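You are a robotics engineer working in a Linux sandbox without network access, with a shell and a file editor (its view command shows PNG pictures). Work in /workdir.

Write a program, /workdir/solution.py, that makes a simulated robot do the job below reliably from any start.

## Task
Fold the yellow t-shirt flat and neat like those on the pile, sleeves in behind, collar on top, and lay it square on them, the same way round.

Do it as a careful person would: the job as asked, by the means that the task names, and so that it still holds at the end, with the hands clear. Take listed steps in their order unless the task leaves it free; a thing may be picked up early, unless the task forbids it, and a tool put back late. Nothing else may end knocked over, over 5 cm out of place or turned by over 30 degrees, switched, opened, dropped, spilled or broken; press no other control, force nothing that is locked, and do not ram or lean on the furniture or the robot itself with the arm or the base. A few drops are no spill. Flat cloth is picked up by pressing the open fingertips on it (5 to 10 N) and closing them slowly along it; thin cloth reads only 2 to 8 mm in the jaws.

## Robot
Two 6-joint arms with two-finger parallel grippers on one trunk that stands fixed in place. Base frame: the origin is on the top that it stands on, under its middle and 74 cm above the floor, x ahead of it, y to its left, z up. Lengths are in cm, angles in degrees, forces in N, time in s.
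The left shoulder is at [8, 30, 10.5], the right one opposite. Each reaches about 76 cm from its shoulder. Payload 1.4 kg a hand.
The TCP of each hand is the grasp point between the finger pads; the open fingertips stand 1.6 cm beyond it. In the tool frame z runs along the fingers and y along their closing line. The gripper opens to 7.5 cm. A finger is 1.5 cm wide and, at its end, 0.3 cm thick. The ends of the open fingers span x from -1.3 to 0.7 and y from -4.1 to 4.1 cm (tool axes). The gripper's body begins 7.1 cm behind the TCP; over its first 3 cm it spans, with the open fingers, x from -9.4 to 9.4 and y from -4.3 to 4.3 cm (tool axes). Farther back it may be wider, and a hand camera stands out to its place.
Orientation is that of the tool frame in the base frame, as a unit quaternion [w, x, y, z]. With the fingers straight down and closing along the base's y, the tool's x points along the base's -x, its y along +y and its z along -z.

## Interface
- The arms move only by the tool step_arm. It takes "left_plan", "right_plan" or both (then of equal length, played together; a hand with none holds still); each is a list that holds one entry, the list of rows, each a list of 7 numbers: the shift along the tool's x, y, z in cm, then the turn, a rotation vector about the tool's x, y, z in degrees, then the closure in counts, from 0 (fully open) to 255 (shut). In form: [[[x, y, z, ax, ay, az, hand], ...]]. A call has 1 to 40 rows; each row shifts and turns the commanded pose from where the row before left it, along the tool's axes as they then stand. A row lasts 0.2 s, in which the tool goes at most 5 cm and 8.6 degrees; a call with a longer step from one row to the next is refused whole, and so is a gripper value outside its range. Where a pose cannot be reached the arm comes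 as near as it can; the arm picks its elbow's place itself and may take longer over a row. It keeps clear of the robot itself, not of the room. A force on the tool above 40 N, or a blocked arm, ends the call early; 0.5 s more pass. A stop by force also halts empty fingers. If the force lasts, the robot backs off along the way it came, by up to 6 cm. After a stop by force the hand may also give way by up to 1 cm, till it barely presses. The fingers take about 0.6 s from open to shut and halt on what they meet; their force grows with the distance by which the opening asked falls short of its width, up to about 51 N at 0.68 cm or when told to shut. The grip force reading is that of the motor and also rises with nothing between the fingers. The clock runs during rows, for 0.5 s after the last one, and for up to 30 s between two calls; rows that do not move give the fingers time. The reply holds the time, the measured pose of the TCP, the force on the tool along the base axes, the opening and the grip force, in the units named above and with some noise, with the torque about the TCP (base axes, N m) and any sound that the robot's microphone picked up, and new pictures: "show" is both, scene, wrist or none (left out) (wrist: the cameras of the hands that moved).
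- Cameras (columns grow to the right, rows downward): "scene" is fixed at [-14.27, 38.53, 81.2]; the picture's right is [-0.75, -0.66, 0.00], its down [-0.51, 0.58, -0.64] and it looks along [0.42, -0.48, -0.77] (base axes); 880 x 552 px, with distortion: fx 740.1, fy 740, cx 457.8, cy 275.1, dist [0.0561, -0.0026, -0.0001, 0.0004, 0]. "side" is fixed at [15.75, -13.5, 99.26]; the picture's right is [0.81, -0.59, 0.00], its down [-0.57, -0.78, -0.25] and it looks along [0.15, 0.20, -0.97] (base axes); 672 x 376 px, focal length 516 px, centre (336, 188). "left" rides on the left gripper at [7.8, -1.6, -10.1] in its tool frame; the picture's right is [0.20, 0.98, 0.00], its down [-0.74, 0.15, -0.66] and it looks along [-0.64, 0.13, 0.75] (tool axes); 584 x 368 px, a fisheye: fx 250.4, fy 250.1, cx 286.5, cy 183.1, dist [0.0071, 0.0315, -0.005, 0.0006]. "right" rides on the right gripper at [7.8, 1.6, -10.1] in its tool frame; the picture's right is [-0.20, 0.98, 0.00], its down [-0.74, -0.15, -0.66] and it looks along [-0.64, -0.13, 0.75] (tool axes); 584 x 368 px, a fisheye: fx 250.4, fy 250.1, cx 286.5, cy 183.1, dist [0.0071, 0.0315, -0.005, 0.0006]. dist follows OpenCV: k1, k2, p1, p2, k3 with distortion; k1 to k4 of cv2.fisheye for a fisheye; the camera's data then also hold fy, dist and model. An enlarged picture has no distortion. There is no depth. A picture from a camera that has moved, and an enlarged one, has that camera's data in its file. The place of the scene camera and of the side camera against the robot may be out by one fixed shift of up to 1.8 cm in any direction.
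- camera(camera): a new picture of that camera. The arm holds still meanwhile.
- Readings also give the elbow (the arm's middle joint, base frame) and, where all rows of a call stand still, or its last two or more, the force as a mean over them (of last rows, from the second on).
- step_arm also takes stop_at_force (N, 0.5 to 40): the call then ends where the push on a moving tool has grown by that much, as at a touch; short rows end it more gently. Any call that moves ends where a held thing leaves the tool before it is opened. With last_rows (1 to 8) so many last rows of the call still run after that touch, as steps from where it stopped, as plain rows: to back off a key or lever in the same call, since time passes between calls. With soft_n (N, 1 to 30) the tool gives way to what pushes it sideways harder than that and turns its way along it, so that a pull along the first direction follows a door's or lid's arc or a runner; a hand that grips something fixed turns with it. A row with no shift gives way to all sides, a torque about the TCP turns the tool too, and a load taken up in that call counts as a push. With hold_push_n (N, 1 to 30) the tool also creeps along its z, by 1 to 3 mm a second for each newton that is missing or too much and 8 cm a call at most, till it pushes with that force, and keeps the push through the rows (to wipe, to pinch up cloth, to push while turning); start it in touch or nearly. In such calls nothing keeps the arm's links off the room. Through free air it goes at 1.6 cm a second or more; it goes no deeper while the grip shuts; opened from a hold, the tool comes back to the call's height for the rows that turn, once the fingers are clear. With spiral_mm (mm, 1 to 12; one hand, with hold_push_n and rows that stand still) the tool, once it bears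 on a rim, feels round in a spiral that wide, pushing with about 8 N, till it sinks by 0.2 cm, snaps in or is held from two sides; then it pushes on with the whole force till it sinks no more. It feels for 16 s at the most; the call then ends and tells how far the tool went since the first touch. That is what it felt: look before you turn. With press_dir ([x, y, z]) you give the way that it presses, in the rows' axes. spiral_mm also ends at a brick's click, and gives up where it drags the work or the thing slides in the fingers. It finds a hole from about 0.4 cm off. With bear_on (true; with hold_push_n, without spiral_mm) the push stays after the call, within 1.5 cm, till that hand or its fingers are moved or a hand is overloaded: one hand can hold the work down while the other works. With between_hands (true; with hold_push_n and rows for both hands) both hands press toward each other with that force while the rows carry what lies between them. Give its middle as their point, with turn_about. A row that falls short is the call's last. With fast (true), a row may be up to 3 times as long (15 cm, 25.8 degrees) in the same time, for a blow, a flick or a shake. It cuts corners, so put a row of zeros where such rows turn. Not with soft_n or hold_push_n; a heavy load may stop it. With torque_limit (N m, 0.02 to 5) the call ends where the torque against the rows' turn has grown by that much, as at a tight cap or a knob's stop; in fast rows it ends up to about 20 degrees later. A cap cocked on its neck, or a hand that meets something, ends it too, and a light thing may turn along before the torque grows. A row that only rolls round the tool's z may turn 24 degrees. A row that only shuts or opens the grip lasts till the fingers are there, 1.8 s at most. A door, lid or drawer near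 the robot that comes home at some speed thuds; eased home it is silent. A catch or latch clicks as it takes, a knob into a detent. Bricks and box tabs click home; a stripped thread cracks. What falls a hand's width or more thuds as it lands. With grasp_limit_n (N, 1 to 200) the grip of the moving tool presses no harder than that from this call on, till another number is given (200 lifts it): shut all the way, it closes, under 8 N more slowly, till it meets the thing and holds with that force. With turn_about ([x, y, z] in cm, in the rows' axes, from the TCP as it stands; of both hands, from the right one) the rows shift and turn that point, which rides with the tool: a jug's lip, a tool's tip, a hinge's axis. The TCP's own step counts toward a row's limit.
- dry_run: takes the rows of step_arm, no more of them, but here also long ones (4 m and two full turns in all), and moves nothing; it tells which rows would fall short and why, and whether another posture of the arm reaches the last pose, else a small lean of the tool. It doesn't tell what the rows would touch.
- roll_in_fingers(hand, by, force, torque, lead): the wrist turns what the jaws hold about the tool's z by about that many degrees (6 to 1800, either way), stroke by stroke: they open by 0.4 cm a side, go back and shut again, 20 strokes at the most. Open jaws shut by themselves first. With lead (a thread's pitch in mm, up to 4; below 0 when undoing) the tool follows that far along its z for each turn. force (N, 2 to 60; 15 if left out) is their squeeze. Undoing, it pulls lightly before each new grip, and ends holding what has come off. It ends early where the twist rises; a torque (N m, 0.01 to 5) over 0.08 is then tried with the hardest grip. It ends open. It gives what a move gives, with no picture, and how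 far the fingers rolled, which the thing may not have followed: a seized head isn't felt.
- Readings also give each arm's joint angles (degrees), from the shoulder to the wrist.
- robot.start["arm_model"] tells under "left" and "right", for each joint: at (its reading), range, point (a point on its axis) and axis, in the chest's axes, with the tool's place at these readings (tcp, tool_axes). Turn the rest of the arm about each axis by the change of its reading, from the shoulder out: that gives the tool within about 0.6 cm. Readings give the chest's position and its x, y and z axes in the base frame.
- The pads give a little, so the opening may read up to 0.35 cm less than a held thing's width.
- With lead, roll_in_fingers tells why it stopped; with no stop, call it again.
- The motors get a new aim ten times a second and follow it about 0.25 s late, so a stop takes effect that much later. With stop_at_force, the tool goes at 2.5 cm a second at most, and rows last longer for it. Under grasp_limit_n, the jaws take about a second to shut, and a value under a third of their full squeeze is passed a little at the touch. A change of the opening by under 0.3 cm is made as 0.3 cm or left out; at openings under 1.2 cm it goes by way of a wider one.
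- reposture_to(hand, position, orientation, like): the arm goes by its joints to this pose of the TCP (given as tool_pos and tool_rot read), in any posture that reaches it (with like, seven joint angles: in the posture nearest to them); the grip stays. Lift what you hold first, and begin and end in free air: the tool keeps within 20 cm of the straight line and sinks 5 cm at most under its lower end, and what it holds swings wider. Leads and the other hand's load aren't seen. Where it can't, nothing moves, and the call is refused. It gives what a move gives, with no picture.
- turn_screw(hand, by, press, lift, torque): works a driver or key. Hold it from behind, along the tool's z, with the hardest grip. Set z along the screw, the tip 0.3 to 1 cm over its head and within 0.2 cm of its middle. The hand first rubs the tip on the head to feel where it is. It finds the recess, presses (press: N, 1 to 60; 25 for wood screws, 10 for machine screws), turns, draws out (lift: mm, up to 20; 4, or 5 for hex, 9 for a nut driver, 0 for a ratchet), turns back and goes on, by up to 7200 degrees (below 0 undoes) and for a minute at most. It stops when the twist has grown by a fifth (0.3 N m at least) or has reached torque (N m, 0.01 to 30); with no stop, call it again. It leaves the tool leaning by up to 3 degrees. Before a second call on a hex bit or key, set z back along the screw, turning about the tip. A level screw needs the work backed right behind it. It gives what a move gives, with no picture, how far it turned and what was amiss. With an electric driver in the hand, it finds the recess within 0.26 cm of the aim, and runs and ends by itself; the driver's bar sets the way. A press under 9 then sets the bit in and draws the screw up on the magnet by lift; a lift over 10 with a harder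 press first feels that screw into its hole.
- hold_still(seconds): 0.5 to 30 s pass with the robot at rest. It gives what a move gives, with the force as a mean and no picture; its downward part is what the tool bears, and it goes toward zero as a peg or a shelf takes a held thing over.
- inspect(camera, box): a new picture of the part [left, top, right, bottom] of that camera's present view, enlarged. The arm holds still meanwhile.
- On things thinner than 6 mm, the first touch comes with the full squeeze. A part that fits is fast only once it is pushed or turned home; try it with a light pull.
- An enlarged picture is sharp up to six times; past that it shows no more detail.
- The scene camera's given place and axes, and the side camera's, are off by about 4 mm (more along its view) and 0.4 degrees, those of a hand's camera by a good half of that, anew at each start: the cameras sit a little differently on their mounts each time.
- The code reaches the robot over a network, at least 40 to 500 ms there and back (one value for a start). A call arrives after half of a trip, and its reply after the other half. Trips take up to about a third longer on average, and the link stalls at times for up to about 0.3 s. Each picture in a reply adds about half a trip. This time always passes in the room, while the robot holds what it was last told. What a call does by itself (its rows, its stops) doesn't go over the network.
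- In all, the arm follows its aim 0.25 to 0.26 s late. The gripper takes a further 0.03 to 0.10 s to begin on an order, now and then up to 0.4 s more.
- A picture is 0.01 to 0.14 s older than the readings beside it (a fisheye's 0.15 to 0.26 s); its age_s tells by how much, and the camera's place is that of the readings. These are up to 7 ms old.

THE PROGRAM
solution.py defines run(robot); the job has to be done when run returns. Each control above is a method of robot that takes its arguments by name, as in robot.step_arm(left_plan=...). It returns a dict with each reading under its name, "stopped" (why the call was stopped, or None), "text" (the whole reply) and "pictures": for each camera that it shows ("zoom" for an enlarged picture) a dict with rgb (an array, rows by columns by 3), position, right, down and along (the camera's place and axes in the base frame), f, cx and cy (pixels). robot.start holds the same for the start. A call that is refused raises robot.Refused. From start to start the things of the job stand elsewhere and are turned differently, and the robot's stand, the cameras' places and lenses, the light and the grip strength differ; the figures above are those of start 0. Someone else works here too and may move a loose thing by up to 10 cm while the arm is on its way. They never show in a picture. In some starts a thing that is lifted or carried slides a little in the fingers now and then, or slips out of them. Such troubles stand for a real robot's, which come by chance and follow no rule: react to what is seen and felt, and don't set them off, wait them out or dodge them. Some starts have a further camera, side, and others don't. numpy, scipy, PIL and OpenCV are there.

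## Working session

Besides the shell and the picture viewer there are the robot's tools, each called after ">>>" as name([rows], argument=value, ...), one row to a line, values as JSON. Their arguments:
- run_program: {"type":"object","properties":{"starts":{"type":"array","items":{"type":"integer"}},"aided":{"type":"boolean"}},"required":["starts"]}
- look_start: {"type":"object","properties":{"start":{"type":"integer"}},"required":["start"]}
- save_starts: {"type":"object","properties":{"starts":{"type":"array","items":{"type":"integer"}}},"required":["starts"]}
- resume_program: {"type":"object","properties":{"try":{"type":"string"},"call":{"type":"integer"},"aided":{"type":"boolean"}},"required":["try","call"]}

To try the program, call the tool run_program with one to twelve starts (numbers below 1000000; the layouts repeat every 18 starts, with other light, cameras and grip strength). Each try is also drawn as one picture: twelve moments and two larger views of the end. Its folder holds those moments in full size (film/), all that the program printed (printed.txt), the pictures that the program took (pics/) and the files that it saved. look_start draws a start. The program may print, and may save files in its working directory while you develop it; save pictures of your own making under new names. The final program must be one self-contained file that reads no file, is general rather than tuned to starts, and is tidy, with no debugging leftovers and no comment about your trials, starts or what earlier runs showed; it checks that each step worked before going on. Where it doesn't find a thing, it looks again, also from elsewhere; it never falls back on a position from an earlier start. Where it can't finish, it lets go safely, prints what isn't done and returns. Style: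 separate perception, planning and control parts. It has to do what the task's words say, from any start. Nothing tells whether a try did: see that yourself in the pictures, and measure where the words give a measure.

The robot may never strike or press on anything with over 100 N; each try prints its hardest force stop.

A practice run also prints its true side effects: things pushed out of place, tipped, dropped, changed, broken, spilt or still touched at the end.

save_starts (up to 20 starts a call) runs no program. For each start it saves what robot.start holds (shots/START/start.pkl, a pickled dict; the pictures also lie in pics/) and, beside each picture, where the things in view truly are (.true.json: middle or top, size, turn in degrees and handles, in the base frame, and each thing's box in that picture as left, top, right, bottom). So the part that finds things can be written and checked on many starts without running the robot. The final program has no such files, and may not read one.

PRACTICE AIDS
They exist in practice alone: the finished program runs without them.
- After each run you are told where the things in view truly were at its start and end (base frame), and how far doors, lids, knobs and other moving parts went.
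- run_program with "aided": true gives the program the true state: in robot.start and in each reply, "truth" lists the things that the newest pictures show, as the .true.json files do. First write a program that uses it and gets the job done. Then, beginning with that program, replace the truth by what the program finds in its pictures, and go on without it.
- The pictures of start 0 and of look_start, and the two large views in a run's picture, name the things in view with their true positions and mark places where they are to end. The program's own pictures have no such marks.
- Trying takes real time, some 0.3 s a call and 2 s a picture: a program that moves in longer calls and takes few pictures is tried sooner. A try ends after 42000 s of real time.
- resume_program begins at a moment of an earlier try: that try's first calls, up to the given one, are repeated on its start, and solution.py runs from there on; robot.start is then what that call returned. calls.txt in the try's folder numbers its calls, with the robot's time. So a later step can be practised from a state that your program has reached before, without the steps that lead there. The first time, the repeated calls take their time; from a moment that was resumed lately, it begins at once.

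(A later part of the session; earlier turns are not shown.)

```bash
cd /workdir && sed -n 1,330p src/c_plan.py
```

```text
# ======================================================================================
# Planning
# ======================================================================================

ARM_SPACE_X = (-19.0, 54.5)
PACKET_LENGTH = 22.0  # The shirt is folded to this length; it grows a little as it is turned over.
SCOOP_SLANT, SCOOP_DEPTH = 45.0, 6.5


@dataclass(frozen=True)
class Aim:
    """A hand's goal: fingertip place, turn about the vertical, lean of the fingers toward x and y, and opening."""
    pos: np.ndarray
    yaw: float = 0.0
    lean: tuple = (0.0, 0.0)
    gap: float = 0.0

    @staticmethod
    def of(vector):
        return Aim(vector[:3], vector[3], tuple(vector[4:6]), vector[6])

    def vector(self):
        return np.r_[self.pos, self.yaw, self.lean, self.gap]

    def to(self, pos=None, **changes):
        return replace(self, pos=np.array(self.pos if pos is None else pos, float), **changes)

    def raised(self, by, **changes):
        return self.to(self.pos + by * UP, **changes)

    def carried(self, pivot, place, turn):
        """The shut hand, moved along with a point of the table plane to a new place and turned about it."""
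        return Aim(place + at_height(turned(self.pos[:2] - pivot, turn), 0.0), self.yaw + turn, tuple(turned(self.lean, turn)))


@dataclass(frozen=True)
class Leg:
    """A stretch of motion to these aims; with swing it goes round the arms' feet instead of straight."""
    aims: dict
    speed: float = 45.0
    seconds: float = 0.2
    swing: bool = False


@dataclass(frozen=True)
class Grasp:
    """A pinch on the cloth: its middle, the direction of the closing line, and the opening to begin with."""
    point: np.ndarray
    closing: float
    gap: float


def leaning(lean):
    lean = np.radians(lean)
    axis = np.stack([lean[..., 1], -lean[..., 0], 0 * lean[..., 0]], -1)
    return Rotation.from_rotvec(axis.reshape(-1, 3)).as_matrix().reshape(axis.shape + (3,))


def orientation(yaws, leans):
    return leaning(leans) @ Rotation.from_rotvec(yaws[:, None] * UP, degrees=True).as_matrix() @ FINGERS_DOWN


def orient(chain, aims, tilts=np.arange(0.0, 150.0, 1.5)):
    """Tool orientations for aim vectors, tilted outward as far as the arm's reach demands; the tilt is inf if none will do."""
    rots = leaning(unit(aims[:, :2] - chain.foot)[:, None] * tilts[:, None]) @ orientation(aims[:, 3], aims[:, 4:6])[:, None]
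    slack = chain.slack(aims[:, None, :3], rots)
    best, rows = np.argmax(np.minimum(slack, 4.0), axis=1), np.arange(len(aims))
    return rots[rows, best], np.where(slack[rows, best] > 1, tilts[best], np.inf)


def between(chain, start, end, shares, swing):
    """Aim vectors at these shares of the way, which runs straight or, with swing, round the arm's foot."""
    aims = start + shares[:, None] * (end - start)
    if swing:
        ends = np.array([start[:2], end[:2]])
        radius = np.interp(shares, (0, 1), length(ends - chain.foot))
        aims[:, :2] = chain.foot + radius[:, None] * heading(np.interp(shares, (0, 1), chain.bearing(ends)))
    return aims


def nearer_hand(place):
    return "left" if place[1] > 0 else "right"


def off_the_foot(chain, place, radius):
    """The place, moved forward if need be to lie this far from the arm's foot."""
    least = chain.foot[0] + np.sqrt(max(radius ** 2 - (place[1] - chain.foot[1]) ** 2, 0))
    return np.array([max(place[0], least), place[1], place[2]])


class Site:
    """The table top, the part of it where the fingers can work, and the lane between its side edge and the pile."""

    def __init__(self, edges, pile=None):
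        self.front, right, left = edges
        x, y = GRID[..., 0], GRID[..., 1]
        self.table = (x < self.front) & (y > right) & (y < left)
        self.taken = pile.outside(GRID) < 3.0 if pile else np.zeros_like(self.table)
        stand = (length(GRID[..., None, :] - POSTS[:, :2]) < POSTS[:, 3] + 6.5).any(-1)
        self.free = grown(self.table & ~stand & ~self.taken, -0.75)
        others = y[self.taken & (x > PLATE_X[1])]
        self.lane = np.max(np.r_[others[others < 0] + 3, right, -32]), np.min(np.r_[others[others > 0] - 3, left, 32])
        self.far = min(self.front, 48.0)
        self.centre = np.array([self.far - 16, self.middle(46)])

    def middle(self, span):
        """The y nearest to straight ahead at which something this wide fits into the lane."""
        low, high = self.lane[0] + span / 2, self.lane[1] - span / 2
        return np.clip(0, low, high) if low < high else (low + high) / 2


class Postures:
    """Picks turns and leans of the hands that the arms can take without meeting the stand or each other."""

    def __init__(self, chains, site):
        self.chains, self.site = chains, site

    def _judge(self, hand, aims, tilts):
        """The cost of each aim vector (inf where it cannot be taken) and the arm's balls there."""
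        chain = self.chains[hand]
        rots, tilt = orient(chain, aims, tilts)
        balls = chain.balls(aims[:, :3], rots)
        inside = (balls[..., 0] - chain.radii > ARM_SPACE_X[0]) & (balls[..., 0] + chain.radii < ARM_SPACE_X[1])
        ground = 0.5 + (PILE_HEIGHT + 0.5) * on_grid(self.site.taken, np.nan_to_num(balls))
        inside[:, FINGER_BALLS:] &= (balls[..., 2] - chain.radii > ground)[:, FINGER_BALLS:]
        room, roll = chain.clearance(balls), abs(aims[:, 3] - chain.bearing(aims))
        cost = 0.3 * tilt + 6 * np.maximum(4 - room, 0) + 0.5 * np.maximum(roll - 95, 0)
        return np.where((room > 1.5) & (roll < 150) & inside.all(-1), cost, np.inf), balls

    def _gap(self, left, right):
        radii = self.chains["left"].radii
        return (length(left[..., :, None, :] - right[..., None, :, :]) - radii - radii[:, None]).min((-2, -1))

    def strains(self, hand, aims, exact=False):
        """The cost of each of these aims; with exact, no tilt for the sake of reach is allowed."""
        return self._judge(hand, np.array([aim.vector() for aim in aims]), np.arange(0.0, 1 if exact else 61, 3))[0]

    def strain(self, hand, aims, exact=False):
        return self.strains(hand, aims, exact).max()

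    def facing(self, hand, place, yaw):
        """This yaw, give or take full turns, as the wrist takes it at that place."""
        bearing = self.chains[hand].bearing(place)
        return bearing + wrapped(yaw - bearing)

    def pressing(self, hand, aim):
        """The aim, so far under the surface that the soft arm presses on it with a few newtons."""
        return aim.raised(-min(0.35 + (length(aim.pos[:2] - self.chains[hand].foot) / 35) ** 2, 2.0))

    def splayed(self, aims):
        """The cost and the aims of two hands, leant toward each other just so far that their bodies keep clear."""
        extra = grid_of(*2 * [np.arange(-12, 43, 6)])
        line = unit(aims["left"].pos - aims["right"].pos)[:2]
        cost, rows, balls = 0.2 * abs(extra).sum(1), {}, []
        for hand, lean in zip(HANDS, extra.T):
            rows[hand] = np.tile(aims[hand].vector(), (len(extra), 1))
            rows[hand][:, 4:6] -= SIDE[hand] * lean[:, None] * line
            strain, shape = self._judge(hand, rows[hand], np.arange(0.0, 50, 3))
            cost = cost + strain
            balls.append(shape)
        cost = np.where(self._gap(*balls) > 2.5, cost, np.inf)
        best = np.argmin(np.minimum(cost, 1e3 + abs(extra).sum(1)))
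        return cost[best], {hand: Aim.of(rows[hand][best]) for hand in HANDS}

    def _ways(self, hand, start, end):
        """The best few ways by one stop between two aim vectors: their costs, stops, and the arm's balls along them."""
        chain, shares, stops, detours = self.chains[hand], np.arange(1, 7) / 6, [], []
        for travelled, rolled, wider in itertools.product((0.5, 0.15, 0.85), (0.5, 0.0, 1.0), (0, 5, -5, 10, -10)):
            stop = between(chain, start, end, np.array([travelled]), True)[0]
            stop[:2] += wider * unit(stop[:2] - chain.foot)
            stop[2] = max(stop[2], min(max(start[2], end[2]), 13.0))
            stop[3:6] = start[3:6] + rolled * (end - start)[3:6]
            stops.append(stop)
            detours.append(abs(wider) + 10 * abs(travelled - 0.5) + 10 * abs(rolled - 0.5))
        aims = np.array([[between(chain, start, stop, shares, True), between(chain, stop, end, shares, True)] for stop in stops])
        strain, balls = self._judge(hand, aims.reshape(-1, len(start)), np.arange(0.0, 120, 6))
        cost = np.minimum(strain, 150).reshape(len(stops), -1).sum(1) / 3 + detours
        order = np.argsort(cost)[:14]
        return cost[order], np.array(stops)[order], balls.reshape(len(stops), -1, *balls.shape[1:])[order]

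    def route(self, starts, ends):
        """Two legs through free air from the aims of both hands to the new aims of one or both."""
        costs, stops, balls = zip(*(self._ways(hand, starts[hand].vector(), ends.get(hand, starts[hand]).vector()) for hand in HANDS))
        crowding = np.nan_to_num(np.maximum(2.5 - self._gap(balls[0][:, None], balls[1]), 0)).sum(-1)
        picks = np.unravel_index(np.argmin(costs[0][:, None] + costs[1] + 20 * crowding), crowding.shape)
        middle = {hand: Aim.of(rows[i]) for hand, rows, i in zip(HANDS, stops, picks) if hand in ends}
        return [Leg(middle, 60, swing=True), Leg(ends, 60, swing=True)]

    def _shortlist(self, hand, aims, cost, tilts):
        strain, balls = self._judge(hand, aims, tilts)
        cost = cost + strain
        order = np.argsort(cost)[:min(150, np.isfinite(cost).sum())]
        return aims[order], cost[order], balls[order]

    def _cheapest(self, options):
        """The total cost and the aims of the best options that keep clear of each other; (inf, None) if there are none."""
        if any(len(cost) == 0 for _, cost, _ in options.values()):
            return np.inf, None
        picks = dict.fromkeys(options, 0)
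        if len(options) == 2:
            (_, left_cost, left), (_, right_cost, right) = (options[hand] for hand in HANDS)
            best = np.inf
            for i in range(len(left)):
                if left_cost[i] + right_cost[0] >= best:
                    break
                clear = np.flatnonzero(self._gap(left[i], right) > 2.2)
                if len(clear) and left_cost[i] + right_cost[clear[0]] < best:
                    best, picks = left_cost[i] + right_cost[clear[0]], {"left": i, "right": clear[0]}
            if best == np.inf:
                return np.inf, None
        return (sum(options[hand][1][i] for hand, i in picks.items()),
                {hand: Aim.of(options[hand][0][i]) for hand, i in picks.items()})

    def for_pinch(self, grasps, turn=0.0, twist_cost=1.0):
        """Aims with both fingertips level on the table, leaving the wrists room to turn the cloth afterwards."""
        options = {}
        for hand, grasp in grasps.items():
            twist, lean = grid_of(np.arange(-180, 180, 10), np.arange(-45, 61, 7.5)).T
            yaw = self.facing(hand, grasp.point, grasp.closing - 90 + twist)
            aims = np.tile(Aim(at_height(grasp.point, 0.0), gap=grasp.gap).vector(), (len(yaw), 1))
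            aims[:, 3], aims[:, 4:6] = yaw, heading(yaw) * lean[:, None]
            tips = [grasp.point + side * (grasp.gap / 2 + 0.3) * heading(yaw + 90) for side in (1, -1)]
            cost = twist_cost * abs(wrapped(twist, 180)) + 0.5 * abs(lean) + sum(60 * ~on_grid(self.site.table, tip) for tip in tips)
            cost = np.where(on_grid(self.site.taken, tips).any(0), np.inf, cost)
            cost = cost + 0.1 * abs(yaw + turn + 20 * SIDE[hand])
            options[hand] = self._shortlist(hand, aims, cost, np.zeros(1))
        return self._cheapest(options)

    def share(self, grasps):
        """Gives one or two grasps to the hands that take them best. Returns their aims, or None."""
        results = []
        for hands in (HANDS, HANDS[::-1]):
            given = dict(zip(hands, grasps))
            turn = wrapped(90 - angle_of(given["left"].point - given["right"].point)) if len(given) == 2 else 0.0
            cost, aims = self.for_pinch(given, turn) if abs(turn) < 115 else (np.inf, None)
            results.append((cost + 0.5 * abs(turn) - 0.3 * sum(SIDE[h] * g.point[1] for h, g in given.items()), aims))
        return min(results, key=lambda result: result[0])[1]

    def near(self, wishes):
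        """The free aims nearest to these; a place too near the stand is moved forward."""
        for forward in range(0, 12, 2):
            options = {}
            for hand, wish in wishes.items():
                change = grid_of(np.arange(-135, 136, 15), *2 * [np.arange(-30, 31, 15)])
                aims = np.tile(wish.vector(), (len(change), 1))
                aims[:, :3] = off_the_foot(self.chains[hand], wish.pos, 11.0 if wish.pos[2] < 5 else 14.0) + [forward, 0, 0]
                aims[:, 3:6] += change
                cost = abs(change[:, 0]) + 1.2 * length(change[:, 1:])
                options[hand] = self._shortlist(hand, aims, cost, np.arange(0.0, 150.0, 6.0))
            aims = self._cheapest(options)[1]
            if aims:
                return aims
        return wishes

    def abreast(self, span, spare, yaws, x, z):
        """Both hands at this x and z, so far apart across the table, and with so much to spare in the lane."""
        middle = self.site.middle(span + spare)
        return self.near({hand: Aim(np.array([x, middle + SIDE[hand] * span / 2, z]), yaws[hand]) for hand in HANDS})

    def lookout(self, cameras, slab):
        """The aim from which the nearer hand's camera (a view in the tool's frame) best shows this slab from above."""
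        hand = nearer_hand(slab.middle())
        camera = cameras[hand]
        poses = grid_of(self.chains[hand].bearing(slab.middle()) + np.arange(-105, 106, 15), *2 * [np.arange(-45, 46, 15)])
        rots = orientation(poses[:, 0], poses[:, 1:])
        offsets = grid_of(*2 * [np.arange(-12, 13, 4)])
        tips = at_height(slab.middle() + offsets[:, None], 39.0) - rots @ camera.pos
        rim = at_height(slab.place(FOLDED.middle + 1.4 * (FOLDED.points[::4] - FOLDED.middle)), PILE_HEIGHT + 1)
        shown = sampled(camera.clear, camera.project((rim - tips[..., None, :]) @ rots).reshape(len(offsets), -1, 2))
        cost = 150 * (1 - shown.reshape(tips.shape[:2] + (-1,)).mean(-1)) + length(offsets)[:, None]
        offset, pose = np.unravel_index(np.argsort(cost, axis=None)[:8000], cost.shape)
        aims = np.c_[tips[offset, pose], poses[pose], np.zeros(len(pose))]
        return self._cheapest({hand: self._shortlist(hand, aims, cost[offset, pose], np.zeros(1))})[1] or self.near({hand: Aim.of(aims[0])})

    def close_look(self, pile):
        """An aim low over the pile, where errors of the arm's readings shift its camera and its fingertips alike."""
        hand, place = nearer_hand(pile.middle()), pile.place([pile.length / 2, -4.0])
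        yaw = self.facing(hand, place, pile.angle + 90)
        return self.near({hand: Aim(at_height(place, PILE_HEIGHT + 5), yaw, tuple(-10 * heading(yaw)))})


def edge_grasp(point, inward, depth):
    """A pinch across the rim, with the inner finger this far on the cloth."""
    gap = min(depth + 2.0, FULL_GAP)
    return Grasp(point + (depth - gap / 2) * inward, angle_of(inward), gap)


def usable_corners(outline, site):
    index, angle, inward = outline.corners()
    index = index[on_grid(site.free, outline.rim[index] + 1.5 * inward[index])]
    return outline.rim[index], inward[index], angle[index]


def corner_grasps(outline, site, released, depth, rng):
    """Choices of one or two pinches on an unrecognised shirt, best first, given where the hands last let go of it.

    What hung lowest lies farthest from there, and is a true corner of the shirt."""
    points, inward, angle = usable_corners(outline, site)
    merit = rng.normal(0, 0.5, len(points)) - 0.04 * angle
    picks = []
    if len(points) and len(released) == 2:
        height = abs((points - released[0]) @ turned(unit(released[0] - released[1]), 90))
        apex = np.argmax(height + merit)
        ends = [np.argmax(merit - length(points - place)) for place in released]
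        ends.sort(key=lambda i: rng.normal(0, 2) - length(points[i] - points[apex]))
        picks = [[apex, end] for end in ends if height[apex] > 9 and length(points[apex] - points[end]) > 22]
        merit += height
    elif len(points) and len(released) == 1:
        far = np.argmax(length(points - released[0]) + merit)
        near = np.argmax(length(points - points[far]) + merit)
        picks = [[far, near]] if length(points[far] - points[near]) > 38 else []
        merit += length(points - released[0])
    else:
        merit += 0.3 * np.minimum(points[:, 0], 24)
        depth += 1.0
    choices = [[edge_grasp(points[i], inward[i], depth) for i in pick] for pick in picks + list(np.argsort(-merit)[:, None])]
    cells = GRID[grown(outline.mask, -1.5) & site.free]
    if len(cells):
        choices.append([Grasp(cells[np.argmin(length(cells - site.centre))], 90.0, FULL_GAP)])
    return choices


def fold_line(side):
    """The shoulder end and the hem end of a side fold, in the pattern."""
    return np.array([[3.3, side * 10.9], [SHIRT_LENGTH, side * 10.9]])


def open_fold_line(outline, match, site):
    """Both ends of a side fold's line on the table, if the shirt lies open around them; else None."""
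```

```bash
cd /workdir && sed -n 330,600p src/c_plan.py
```

```text
    """Both ends of a side fold's line on the table, if the shirt lies open around them; else None."""
    best, line = 0.0, None
    for side in (1, -1):
        landmarks = np.array([NECK, HEM]) * [1, side]
        shifts = [local_shift(outline, match, length(OPEN.points - mark) < 8, 1.6) for mark in landmarks]
        ends = match.place(fold_line(side) + shifts)
        gaps, nearest = cKDTree(outline.rim).query(ends)
        ends = outline.rim[nearest]
        fits = [match.fit[length(OPEN.points - mark) < 8].mean() for mark in landmarks]
        merit = min(fits) + match.fit[side * OPEN.points[:, 1] > FOLDED_WIDTH / 2].mean()
        if min(fits) > 0.45 and gaps.max() < 1.0 and merit > 1.2 and ends[:, 0].mean() > best and on_grid(site.free, ends).all():
            best, line = ends[:, 0].mean(), ends
    return line


def line_grasps(ends):
    """Pinches that gather the cloth into a ridge along the line between two rim points."""
    along = unit(ends[1] - ends[0])
    return [Grasp(end + inset * along, angle_of(along) + 90, 4.2) for end, inset in zip(ends, (2.2, -1.6))]


def side_grasps(outline, match, site, depth):
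    """Choices of pinches at the top and the bottom of one side of a recognised shirt, best first."""
    places, inward = match.place(OPEN.points), -turned(OPEN.normals, match.angle)
    seam = OPEN.points[:, 0] < SHIRT_LENGTH - 0.1
    lying = (ndimage.uniform_filter1d(match.fit, 3, mode="wrap") > 0.55) & seam & (abs(OPEN.points[:, 1]) > NECK[1])
    points, inward, local = places[lying], inward[lying], OPEN.points[lying]
    doubt = np.zeros(len(points))
    tips, tip_inward, _ = usable_corners(outline, site)
    if len(tips):
        gap, nearest = OPEN.tree.query(match.local(tips))
        points, inward = np.r_[points, tips], np.r_[inward, tip_inward]
        local, doubt = np.r_[local, OPEN.points[nearest]], np.r_[doubt, np.where(gap < 5, gap, np.inf)]
    doubt += np.where(on_grid(site.free, points + inward), 0.4 * np.maximum(24 - points[:, 0], 0), np.inf)
    choices = []
    for side in (1, -1) if len(points) else ():
        wanted = np.array([fold_line(side)[0], [SHIRT_LENGTH - 1.5, side * HEM[1]]])
        cost = length(local - wanted[:, None]) + doubt
        top, bottom = cost.argmin(1)
        if cost[0, top] < 23 and cost[1, bottom] < 14:
            choices.append((cost[0, top] + cost[1, bottom], [edge_grasp(points[i], inward[i], depth) for i in (top, bottom)]))
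    return [grasps for _, grasps in sorted(choices, key=lambda choice: choice[0])]


def shoulder_grasps(outline, match, site, depth):
    """Pinches on the rim nearest to where the far shoulder and hem corner belong, whether or not they lie flat."""
    free = np.flatnonzero(on_grid(site.free, outline.rim - outline.normals) & outline.sure)
    wanted = match.place(np.array([(6.0, 16.0), HEM]) * [1, far_side(match)])
    picks = free[length(outline.rim[free] - wanted[:, None]).argmin(1)] if len(free) else []
    return [[edge_grasp(outline.rim[i], -outline.normals[i], depth) for i in picks]] if len(picks) else []


def far_side(frame):
    """The sign of y, in a shirt's frame, on the side away from the robot."""
    return 1 if wrapped(frame.angle) < 0 else -1


def plan_fetch(postures, outline, pile):
    """A pinch on a shirt that lies on or beside the pile, or None."""
    depth, beside = depth_of(outline.mask), pile.outside(GRID)
    cost = np.where((depth > 1) & (abs(beside) > 2) & postures.site.table, 0.1 * length(GRID - postures.site.centre) - np.minimum(depth, 5), np.inf)
    while cost.min() < np.inf:
        cell = np.unravel_index(np.argmin(cost), cost.shape)
        point = at_height(GRID[cell], (PILE_HEIGHT + 0.5) * (beside[cell] < 0))
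        options = [(hand, Aim(point, postures.facing(hand, point, pile.angle + quarter), gap=6.0)) for hand in HANDS for quarter in (0, 90, 180, 270)
                   if (pile.outside(point[:2] + np.outer([3, -3], heading(pile.angle + quarter + 90))) * np.sign(beside[cell])).min() > 1]
        strains = [postures.strain(hand, [aim], exact=True) for hand, aim in options]
        if min(strains, default=np.inf) < np.inf:
            return dict([options[np.argmin(strains)]])
        cost[length(GRID - point[:2]) < 4] = np.inf
    return None


def plan_shove(postures, outline, frame, goal, z):
    """A hand's aims before and after it slides the packet from one frame toward another by pressing on it; or None.

    The fingers press where the friction under the shirt has its line of action, so that the cloth keeps its shape."""
    cells = GRID[::4, ::4][outline.mask[::4, ::4]]
    middle = cells.mean(0)
    turn = np.clip(wrapped(goal.angle - frame.angle), -90, 90)
    moved = Frame(goal.place(frame.local(middle)), turn)
    slip = unit(moved.place(cells - middle) - cells)
    pull, moment = slip.mean(0), (turned(cells - middle, 90) * slip).sum(1).mean()
    depth = depth_of(outline.mask)
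    inner = GRID[depth > min(8.0, depth.max() - 0.5)]
    point = inner[np.argmin(length(inner - middle - turned(pull, -90) * moment / (pull @ pull + 0.1)))]
    start, end = at_height(point, z), at_height(moved.place(point - middle), z)
    options = [(hand, Aim(start, yaw, gap=FULL_GAP), Aim(end, yaw + 1.08 * turn, gap=FULL_GAP))
               for hand in HANDS for yaw in postures.chains[hand].bearing(start) + np.arange(-105, 106, 15)]
    costs = [postures.strain(hand, aims, exact=True) + 0.3 * length(start[:2] - postures.chains[hand].foot)
             + 0.1 * abs(wrapped(aims[0].yaw - frame.angle, 180)) for hand, *aims in options]
    hand, *aims = options[np.argmin(costs)]
    return [{hand: aim} for aim in aims] if min(costs) < np.inf else None


def plan_slide(postures, frame, goal, lead):
    """Both hands' aims before and after they slide the shirt at full length from one frame to another; or None.

    They press so far from its middle line, on the side that goes ahead, since cloth can be pulled but not pushed."""
    middle = np.array([SHIRT_LENGTH / 2, 0])
    side = np.sign(frame.local(goal.place(middle))[1])
    for reach in (13.5, 11.5, 9.5):
        spots = {hand: middle + [-far_side(frame) * SIDE[hand] * reach, side * lead] for hand in HANDS}
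        costs, aims = zip(*(postures.splayed({hand: Aim(at_height(where.place(spot), 0.6), wrapped(where.angle + 90, 180), gap=FULL_GAP)
                                              for hand, spot in spots.items()}) for where in (frame, goal)))
        if max(costs) < 15:
            return aims
    return None


@dataclass
class Flip:
    """How both hands take an edge of the shirt and lay it over.

    ends are the hands' last places in the shirt's frame, way is their direction on the table,
    and still marks the part of the rim that stays lying."""
    aims: dict
    ends: dict
    way: np.ndarray
    height: float
    slant: float
    still: np.ndarray

    def drag(self):
        """How far the inner fingers draw the shirt along as they close."""
        return -0.42 * np.mean([aim.gap for aim in self.aims.values()]) * self.way

    def course(self, postures, frame):
        """The cost and the stops of the hands' arcs over a shirt that lies in this frame."""
        runs = {hand: frame.place(self.ends[hand]) - aim.pos[:2] for hand, aim in self.aims.items()}
        costs, stops = zip(*(postures.splayed({
            hand: Aim(at_height(aim.pos[:2] + share * runs[hand], self.height + rise * min(length(runs[hand]), 21.0)),
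                      aim.yaw, tuple(aim.lean - share ** 3 * self.slant * self.way)) for hand, aim in self.aims.items()})
            for share, rise in ((0.25, 0.29), (0.57, 0.36), (0.83, 0.23), (1.0, 0.0))))
        return sum(costs), stops


def near_side_flaw(outline, match):
    """The worst fault of the near side's fold, as a multiple of what is allowed."""
    (top, bottom), bulge = folded_edge(outline, match, -far_side(match))
    log("NOTE near", top.round(1), bottom.round(1), bulge.round(1))  # dev
    return max(abs(top - FOLDED_WIDTH / 2) / 1.6, abs(bottom - FOLDED_WIDTH / 2) / 2.0, abs(top - bottom) / 2.5, bulge / 1.3)


def far_side_flaw(match):
    """How much of the rim that should lie open is out of place, as a multiple of what is allowed."""
    return (1 - match.fit[far_side(match) * OPEN.points[:, 1] > -6].mean()) / 0.25


def cuff_overhang(match, site):
    """By how much the place of the outer finger at the far cuff lies beyond the table's edge or the fingers' range."""
    return match.place([16.0, far_side(match) * 23.6])[0] - min(site.front, 50.0)


def side_flip_grasps(outline, match, site):
    """Pinches across the far cuff and the far side seam, at the hem."""
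    side = far_side(match)
    inward, local = -side * heading(match.angle + 90), match.local(outline.rim) * [1, side]
    unfit = 50 * (outline.normals @ inward > -0.5) + 10 * np.maximum(outline.rim[:, 0] + 2.0 - site.front, 0)
    corner = local[np.argmax(local @ [0.6, 0.8])]
    cuff, seam = (outline.rim[np.argmin(length(local - wanted) + unfit)] for wanted in ((13.0, 23.0), corner - (2.0, 0.0)))
    return [edge_grasp(cuff + 0.5 * inward, inward, 3.5), edge_grasp(seam, inward, 3.0)]


def plan_side_flip(postures, outline, match):
    """The flip of the far side about a line that runs parallel to the near fold, or None."""
    side, aims = far_side(match), postures.share(side_flip_grasps(outline, match, postures.site))
    if aims is None:
        return None
    ends, near = {}, folded_edge(outline, match, -side)[0]
    for hand, aim in aims.items():
        x, y = match.local(aim.pos) * [1, side]
        fold = FOLDED_WIDTH - np.interp(x, (0, SHIRT_LENGTH), near) + 0.5 * (near[0] - FOLDED_WIDTH / 2)
        ends[hand] = x, side * (2 * fold - y + aim.gap / 2)
    slant = np.clip(3 * (match.place(list(ends.values()))[:, 0].min() - 17), 0, 20)
    return Flip(aims, ends, -side * heading(match.angle + 90), 1.8, slant, side * match.local(outline.rim)[:, 1] < 6)


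def plan_hem_flip(postures, outline, strip):
    """The flip of a strip's hem onto its shoulders, or None where the two arms have no room for it."""
    side, way, depth = far_side(strip), -heading(strip.angle), 3.2
    across = {hand: -SIDE[hand] * (strip.width / 2 - 2.6) for hand in HANDS}
    grasps = {hand: edge_grasp(strip.place([strip.length + strip.skew * y / strip.width, y]), way, depth) for hand, y in across.items()}
    cost, aims = postures.splayed({hand: Aim(at_height(grasp.point, 0.0), wrapped(strip.angle + side * 90), gap=grasp.gap)
                                   for hand, grasp in grasps.items()})
    ends = {hand: (2 * PACKET_LENGTH - strip.length + depth + 1.8, y) for hand, y in across.items()}
    flip = Flip(aims, ends, way, 2.5, 0.0, strip.local(outline.rim)[:, 0] < 26)
    return flip if cost < 25 and flip.course(postures, Frame(strip.origin + flip.drag(), strip.angle))[0] < 90 else None


def place_for_hem_flip(postures, outline, strip):
    """Where the strip has to lie for that flip, or None."""
    sign = -far_side(strip)
    for dx, dy, turn in sorted(itertools.product((0, -2, 2), (0, -2, 2, 4, 6, 8), (0, -6, 8)), key=lambda d: length(np.array(d) * [1, 1, 0.3])):
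        goal = strip.moved([30 + dx, sign * (dy - 4)], sign * (110 + turn))
        if not postures.site.taken[goal.outside(GRID) < -1].any() and plan_hem_flip(postures, outline, goal):
            return goal
    return None


def along_middle(postures, hand, quarter, slab, x, z, slant, gap=0.0):
    """An aim over a folded shirt's middle line, x from its collar end, that closes along that line and slants toward the collar."""
    return Aim(at_height(slab.place([x, 0]), z), postures.facing(hand, slab.middle(), slab.angle + quarter), tuple(-slant * heading(slab.angle)), gap)


@dataclass
class Scoop:
    """How a hand slides a finger under the packet's folded end, shuts on it and lifts it till it hangs."""
    outside: Aim
    inside: Aim
    shut: Aim
    lifting: list


def plan_scoop(postures, hand, quarter, packet):
    """The scoop, or None where the hand cannot make it."""
    def aim(depth, z, slant=SCOOP_SLANT, gap=0.0):
        ahead, up = gap / 2 * heading(slant)
        return along_middle(postures, hand, quarter, packet, packet.length - depth - ahead, z + up, slant, gap)

    low = [aim(-3.0, 0.0, gap=FULL_GAP), aim(SCOOP_DEPTH, 0.0, gap=FULL_GAP), aim(SCOOP_DEPTH, 2.0)]
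    lifting = [aim(SCOOP_DEPTH + 3, 9.0, SCOOP_SLANT / 2), aim(SCOOP_DEPTH + 8, packet.length - 4, 0.0), aim(packet.length - 5, packet.length + 6, 0.0)]
    fits = on_grid(postures.site.free, packet.place([packet.length + 4, 0]))
    return Scoop(*low, lifting) if fits and postures.strain(hand, low, exact=True) + postures.strain(hand, lifting) < 20 else None


def place_for_scoop(postures, hand, quarter, packet):
    """Where the packet has to lie for that scoop, or None."""
    for angle, x, y in itertools.product((115, 130, 100), (32, 29), (13, 9, 16)):
        goal = packet.moved([x, -SIDE[hand] * y], SIDE[hand] * angle)
        if plan_scoop(postures, hand, quarter, goal):
            return goal
    return None


@dataclass
class Laying:
    """How a hand lowers the hanging packet onto the pile, collar first, and draws off over the folded end."""
    hand: str
    quarter: float
    cost: float
    above: Aim
    lowering: list
    leaving: list


def laying_by(postures, hand, quarter, packet, pile, beyond):
    def stop(x, up, slant, gap=0.0):
        changes = np.arange(-40, 41, 5)
        options = [along_middle(postures, hand, quarter, pile, x, PILE_HEIGHT + up, slant + change, gap) for change in changes]
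        costs = postures.strains(hand, options, exact=up < 3) + 0.4 * abs(changes)
        return costs.min(), options[np.argmin(costs)]

    end, hang = (pile.length + packet.length) / 2 - 5.5 + beyond, packet.length - 4.0
    arc = [(end - hang * (1 - ahead), 1.5 + (hang - 1) * up, turn / 6) for turn in (0, 25, 50, 70, 90) for up, ahead in [heading(turn)]]
    costs, aims = zip(*(stop(*place) for place in [(end - hang - 1, hang + 5, 0), *arc,
                                                   (end + 4, 2.2, 15, 5.0), (end + 9, 3.0, 15, 5.0), (end + 9, 9.0, 0, 5.0)]))
    crowding = max(15.0 - length(aims[0].pos[:2] - postures.chains[hand].foot), 0)
    return Laying(hand, quarter, np.mean(costs) + 2 * beyond + 8 * crowding, aims[0], aims[1:-3], aims[-3:])


def plan_laying(postures, packet, pile):
    """The best laying, or None. Where the collar end of the pile is too near the arm, the packet is laid a little beyond it."""
    hand = nearer_hand(pile.middle())
    plans = [laying_by(postures, hand, quarter, packet, pile, beyond) for quarter in (90, -90) for beyond in np.arange(0, 11, 1.5)]
    return min((plan for plan in plans if plan.cost < np.inf), key=lambda plan: plan.cost, default=None)
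```

```bash
cd /workdir && sed -n 1,290p src/d_control.py
```

```text
# ======================================================================================
# Control
# ======================================================================================

ROW_SECONDS = 0.2


class Interrupted(Exception):
    """A motion ended early or a grip failed; the step has to be planned anew."""


class FellShort(Interrupted):
    """An arm could not follow its rows all the way."""


class Unfinished(Exception):
    """The job cannot be finished."""


class Arms:
    """Turns legs into rows for step_arm and keeps track of what was commanded."""

    def __init__(self, robot):
        self.robot, self.reading = robot, robot.start
        chest = np.array(robot.start["chest position"])
        self.chains = {hand: Chain(hand, robot.start["arm_model"][hand], chest) for hand in HANDS}
        self.sent, self.aim = {}, {}
        for hand in HANDS:
            self._adopt(hand, self.width(hand) if self.width(hand) > 2.5 else 0.0)

    def rot(self, hand):
        return matrix_of(self.reading[hand + "_tool_rot"])

    def tip(self, hand):
        return self.reading[hand + "_tool_pos"] + self.rot(hand) @ TIP_IN_TOOL

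    def width(self, hand):
        return self.reading[hand + "_width"]

    def holds(self, hand):
        return self.aim[hand].gap == 0 and 0.08 < self.width(hand) < 3.5

    def balls(self):
        return np.concatenate([np.c_[chain.balls(self.tip(hand), self.rot(hand)), chain.radii]
                               for hand, chain in self.chains.items()])

    def _adopt(self, hand, gap):
        """Takes the measured pose as the commanded one, as the robot does after a stop."""
        rot = self.rot(hand)
        lean = unit(rot[:2, 2]) * np.degrees(np.arccos(np.clip(-rot[2, 2], -1, 1)))
        bearing = self.chains[hand].bearing(self.tip(hand))
        yaw = bearing + wrapped(angle_of((leaning(lean).T @ rot @ FINGERS_DOWN)[:2, 0]) - bearing)
        self.sent[hand] = np.array(self.reading[hand + "_tool_pos"]), rot
        self.aim[hand] = Aim(self.tip(hand), yaw, tuple(lean), gap)

    def _between(self, hand, leg, shares):
        return between(self.chains[hand], self.aim[hand].vector(), leg.aims.get(hand, self.aim[hand]).vector(), shares, leg.swing)

    def _row(self, hand, aim, rot):
        pos, before = self.sent[hand]
        spin = Rotation.from_matrix(before.T @ rot).as_rotvec(degrees=True)
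        spin *= min(1.0, 25.0 / max(length(spin), 1e-9))
        rot = before @ Rotation.from_rotvec(spin, degrees=True).as_matrix()
        self.sent[hand] = aim[:3] - rot @ TIP_IN_TOOL, rot
        shift = before.T @ (self.sent[hand][0] - pos)
        return [round(float(v), 4) for v in (*shift, *spin)] + [int(np.clip(round(255 * (1 - aim[6] / FULL_GAP)), 0, 255))]

    def _rows(self, leg, hands):
        probe = np.linspace(0, 1, 17)
        rows_needed = np.full(len(probe) - 1, leg.seconds / ROW_SECONDS / (len(probe) - 1))
        for hand in hands:
            aims = self._between(hand, leg, probe)
            rots = Rotation.from_matrix(orient(self.chains[hand], aims)[0])
            spin = np.degrees((rots[:-1].inv() * rots[1:]).magnitude()) / 20
            travel = length(np.diff(aims[:, :3], axis=0)) / (leg.speed * ROW_SECONDS)
            rows_needed = np.maximum(rows_needed, np.maximum(spin, travel))
        total = np.r_[0, np.cumsum(rows_needed)]
        shares = np.interp(np.linspace(0, total[-1], int(np.ceil(total[-1] - 1e-6)) + 1)[1:], total, probe)
        rows = {}
        for hand in hands:
            aims = self._between(hand, leg, shares)
            rows[hand] = [self._row(hand, aim, rot) for aim, rot in zip(aims, orient(self.chains[hand], aims)[0])]
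            self.aim[hand] = leg.aims.get(hand, self.aim[hand])
        return rows

    def move(self, *legs):
        hands = [hand for hand in HANDS if any(hand in leg.aims for leg in legs)]
        parts = [self._rows(leg, hands) for leg in legs]
        rows = {hand: [row for part in parts for row in part[hand]] for hand in hands}
        for first in range(0, len(rows[hands[0]]), 40):
            plans = {hand + "_plan": [rows[hand][first:first + 40]] for hand in hands}
            steps = np.array(list(plans.values()))
            fast = bool(length(steps[..., :3]).max() > 4.95 or length(steps[..., 3:6]).max() > 8.5)
            t0, s0 = time.time(), self.reading["time"]  # dev
            try:
                self.reading = self.robot.step_arm(fast=fast, **plans)
            except self.robot.Refused as refusal:
                self.reading = {**self.reading, "stopped": f"refused: {refusal}"}
            log(f"t={self.reading['time']} rows {steps.shape[2]} sim {self.reading['time']-s0:.1f} real {time.time()-t0:.0f}", self.reading["stopped"] or "", *[l for l in self.reading["text"].split("\n") if not l.startswith(("left_", "right_", "chest", "time")) and "joints allow" not in l])  # dev
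            for h in hands: log("   ", h, "aim", self.aim[h].vector(), "err", self.tip(h) - self.aim[h].pos, "w", self.width(h), "F", self.reading[h + "_wrist_force"])  # dev
            log_truth(self.reading)  # dev
            if self.reading["stopped"] or "out of reach" in self.reading["text"]:
                for hand in hands:
                    self._adopt(hand, self.width(hand) if self.width(hand) > 2.5 else 0.0)
                raise Interrupted(self.reading["stopped"]) if self.reading["stopped"] else FellShort("a pose was out of reach")


class Eyes:
    """Takes pictures. Plan views come from the fixed cameras, the steepest first."""

    def __init__(self, robot, arms):
        self.robot, self.arms = robot, arms
        views = {name: View(picture) for name, picture in robot.start["pictures"].items() if name not in HANDS}
        self.shifts = {name: camera_shift(views[name]) for name in sorted(views, key=lambda name: views[name].axes[2, 2])}
        self.on_hands = {hand: self.view(hand).moved(arms.tip(hand), arms.rot(hand).T, 0.0) for hand in HANDS}

    def view(self, camera):
        reply = self.robot.camera(camera=camera)
        log_truth(reply); log_picture(camera, reply)  # dev
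        view = View(reply["pictures"][camera], self.shifts.get(camera, 0.0))
        if camera in HANDS:
            view.block(self.arms.tip(camera) + (SHUT_FINGERS - TIP_IN_TOOL) @ self.arms.rot(camera).T)
        return view

    def plan(self, z):
        return PlanView([self.view(camera) for camera in self.shifts], self.arms.balls(), z)


class Moves:
    """The motions that the job is made of."""

    def __init__(self, arms, eyes, postures):
        self.arms, self.eyes, self.postures = arms, eyes, postures
        self.released = []

    def _releasing(self, hands, drift=(0.0, 0.0)):
        """Legs that open the hands and raise them, drifting off the cloth and, if they are close together, apart."""
        line = (self.arms.aim["left"].pos - self.arms.aim["right"].pos)[:2]
        apart = 0.6 * unit(line) * (length(line) < 22)

        def shifted(times, up):
            return {hand: aim.to(aim.pos + times * at_height(drift + SIDE[hand] * apart, 0.6) + up * UP, gap=max(aim.gap, 3.5))
                    for hand, aim in self.arms.aim.items() if hand in hands}

        return [Leg(shifted(1, 0), seconds=0.4), Leg(shifted(2, 1)), Leg(self.postures.near(shifted(2, 6)), 30)]

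    def travel(self, aims, before=(), after=()):
        """Takes the empty hands through free air to the aims, with other legs before and after; tries again where they fall short."""
        for _ in range(3):
            starts = dict(self.arms.aim)
            for leg in before:
                starts.update(leg.aims)
            try:
                return self.arms.move(*before, *self.postures.route(starts, aims), *after)
            except FellShort:
                before = self._releasing(aims)
        raise Interrupted("a hand does not get where it should")

    def rest(self, hands=HANDS, before=(), place=(31.0, 42.0, 14.0)):
        """Takes the hands aside, out of the cameras' way."""
        self.travel({hand: Aim(np.array(place) * [1, SIDE[hand], 1], SIDE[hand] * -10.0, gap=4.5) for hand in hands}, before)

    def look_from(self, aims):
        (hand,) = aims
        self.travel(aims, after=[Leg(aims, seconds=0.4)])
        return self.eyes.view(hand)

    def _check_grip(self, hands):
        if not all(self.arms.holds(hand) for hand in hands):
            raise Interrupted("a hand holds no cloth")

    def _track(self, frame, outline, part, shift):
        """The shirt's frame as it lies now, judged by a part of its rim that should have moved by about this shift."""
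        plan = self.eyes.plan(outline.z)
        if on_grid(grown(plan.seen, -1.5), outline.rim[part] + shift).sum() * RIM_STEP < 25:
            log("NOTE blind")  # dev
            return Frame(frame.origin + shift, frame.angle)
        now = find_shirt(plan, self.postures.site.table)
        found = now and follow(frame, outline, part, now, shift)
        keep(plan, now, text="track " + (f"{found.origin - frame.origin} {found.angle - frame.angle:.1f} for {shift}" if found else "lost"))  # dev
        if not found:
            raise Interrupted("the shirt has been moved")
        return found

    def _approach(self, aims, clear):
        """Brings the open hands just above the aims."""
        high = {hand: aim.raised(clear) for hand, aim in aims.items()}
        self.travel(self.postures.splayed(high)[1] if len(high) == 2 else high,
                    after=[Leg({hand: aim.raised(2.5) for hand, aim in aims.items()}, 25)])

    def _pinch(self, aims, clear=7.0):
        """Presses the open fingertips on the cloth, closes them along it and lifts it a little."""
        self._approach(aims, clear)
        down = {hand: self.postures.pressing(hand, aim) for hand, aim in aims.items()}
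        shut = {hand: aim.to(gap=0.0) for hand, aim in down.items()}
        self.arms.move(Leg(down, seconds=0.4), Leg(down), Leg(shut), Leg(shut),
                       Leg({hand: aim.raised(3.0, gap=0.0) for hand, aim in aims.items()}, seconds=0.4))
        self._check_grip(aims)

    def _let_go(self, hands, drift=(0.0, 0.0)):
        self.released = [self.arms.aim[hand].pos[:2] for hand in hands]
        self.rest(hands, self._releasing(hands, drift))

    def drag_out(self, aims):
        """Lets the shirt hang from one hand and lays it down at full length."""
        self._pinch(aims, 12.0)
        (hand,) = aims
        side, chain, site = SIDE[hand], self.arms.chains[hand], self.postures.site

        def at(y, z):
            place = np.array([site.centre[0] - 3, y, z])
            return {hand: Aim(place, chain.bearing(place))}

        start, end = np.clip([-side * 19, side * 23], site.lane[0] + 2, site.lane[1] - 2)
        self.arms.move(Leg(at(0.5 * aims[hand].pos[1], 35)), Leg(at(start, 57)), Leg(at(start, 50)), Leg(at(start, 57)),
                       Leg(at(end - side * 8, 18), 35), Leg(at(end, 3), 35))
        self._check_grip(aims)
        self._let_go(aims)

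    def _stretch(self, aims, taut):
        """Takes the shirt in both hands, lifts it and, unless it lay taut between them, moves them apart until it pulls.

        Returns a function that gives the aims of the hands, so far apart, at any x and z."""
        self._pinch(aims)
        line = aims["left"].pos - aims["right"].pos
        yaws = {hand: aim.yaw + wrapped(90 - angle_of(line)) for hand, aim in aims.items()}
        lifted = {hand: aim.to(aim.pos + 12 * UP - SIDE[hand] * unit(line), gap=0.0) for hand, aim in aims.items()}
        span, spare = length(line) - 2, -3.0 if taut else 3.0
        legs = [Leg(self.postures.near(lifted)), Leg(self.postures.abreast(span, spare, yaws, 33, 41))]
        while True:
            span += 5
            self.arms.move(*legs, Leg(self.postures.abreast(span, spare, yaws, 33, 41)))
            self._check_grip(HANDS)
            reached, legs = self.arms.tip("left")[1] - self.arms.tip("right")[1], []
            if span - reached > 3 or span > 54:
                return partial(self.postures.abreast, reached - 0.3 * (span - reached), spare, yaws)
            if taut:
                return partial(self.postures.abreast, span, spare, yaws)

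    def spread(self, aims, end=15.5, taut=False):
        """Shakes the shirt out between both hands and draws it over the table's edge toward the robot, as far as this x."""
        hands_at = self._stretch(aims, taut)
        path = 2 * [(33, 33, 45), (33, 42, 45)] + [(52, 38, 35), (52, 31, 25), (30, 15, 30), (end + 4, 4, 25), (end, 1.5, 15)]
        self.arms.move(*(Leg(hands_at(x, z), speed) for x, z, speed in path))
        self._check_grip(HANDS)
        self._let_go(HANDS, (-0.8, 0.0))

    def flip(self, flip, outline, frame):
        """Takes an edge of the shirt in both hands and lays it over."""
        self._pinch(flip.aims)
        *arc, last = flip.course(self.postures, self._track(frame, outline, flip.still, flip.drag()))[1]
        self.arms.move(*(Leg(stop, 14) for stop in arc), Leg(last, 12))
        self._check_grip(HANDS)
        self._let_go(HANDS, 1.7 * flip.way)

    def shove(self, starts, ends):
        """Slides the shirt along by pressing the open fingertips of one or both hands on it."""
        self._approach({hand: aim.raised(3.5) for hand, aim in starts.items()}, 7.0)
        ends = {hand: end.to(end.pos + 0.7 * unit(at_height(end.pos - starts[hand].pos, 0.0))) for hand, end in ends.items()}
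        turn = max(abs(end.yaw - starts[hand].yaw) for hand, end in ends.items())
        self.arms.move(Leg(starts, seconds=1.0), Leg(ends, 12, max(turn / 50, 0.8)), Leg(ends, seconds=0.2),
                       Leg({hand: end.raised(8.0) for hand, end in ends.items()}, 20))

    def _feel_for_table(self, hand, aim):
        """Lowers the hand by little steps, and returns how far above this aim it meets the table."""
        for up in np.arange(1.4, -2.0, -0.6):
            self.arms.move(Leg({hand: aim.raised(up)}, 2.5))
            if self.arms.tip(hand)[2] - self.arms.aim[hand].pos[2] > 1.3:
                break
        return self.arms.tip(hand)[2] - aim.pos[2]

    def scoop(self, hand, scoop, outline, packet):
        """Takes the packet by all the layers of its folded end and lifts it."""
        self.travel({hand: scoop.outside.raised(9.0)}, after=[Leg({hand: scoop.outside.raised(3.5)}, 12)])
        if length(self._track(packet, outline, outline.sure, np.zeros(2)).origin - packet.origin) > 2.5:
            raise Interrupted("the shirt has been moved")
        up = self._feel_for_table(hand, scoop.outside) + 0.2
        log("NOTE z0", up)  # dev
        self.arms.move(Leg({hand: scoop.outside.raised(up)}, 4), Leg({hand: scoop.inside.raised(up)}, 6), Leg({hand: scoop.inside.raised(up)}),
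                       Leg({hand: scoop.shut}, seconds=0.8), Leg({hand: scoop.shut}))
        self.eyes.view(hand)  # dev
        self._check_grip([hand])
        self.arms.move(*(Leg({hand: aim}, 14) for aim in scoop.lifting))
        self._check_grip([hand])

    def lay(self, laying):
        """Carries the hanging packet to the pile and lays it down."""
        hand = laying.hand
        self.arms.move(*(replace(leg, speed=20, seconds=1.6) for leg in self.postures.route(self.arms.aim, {hand: laying.above})))
```

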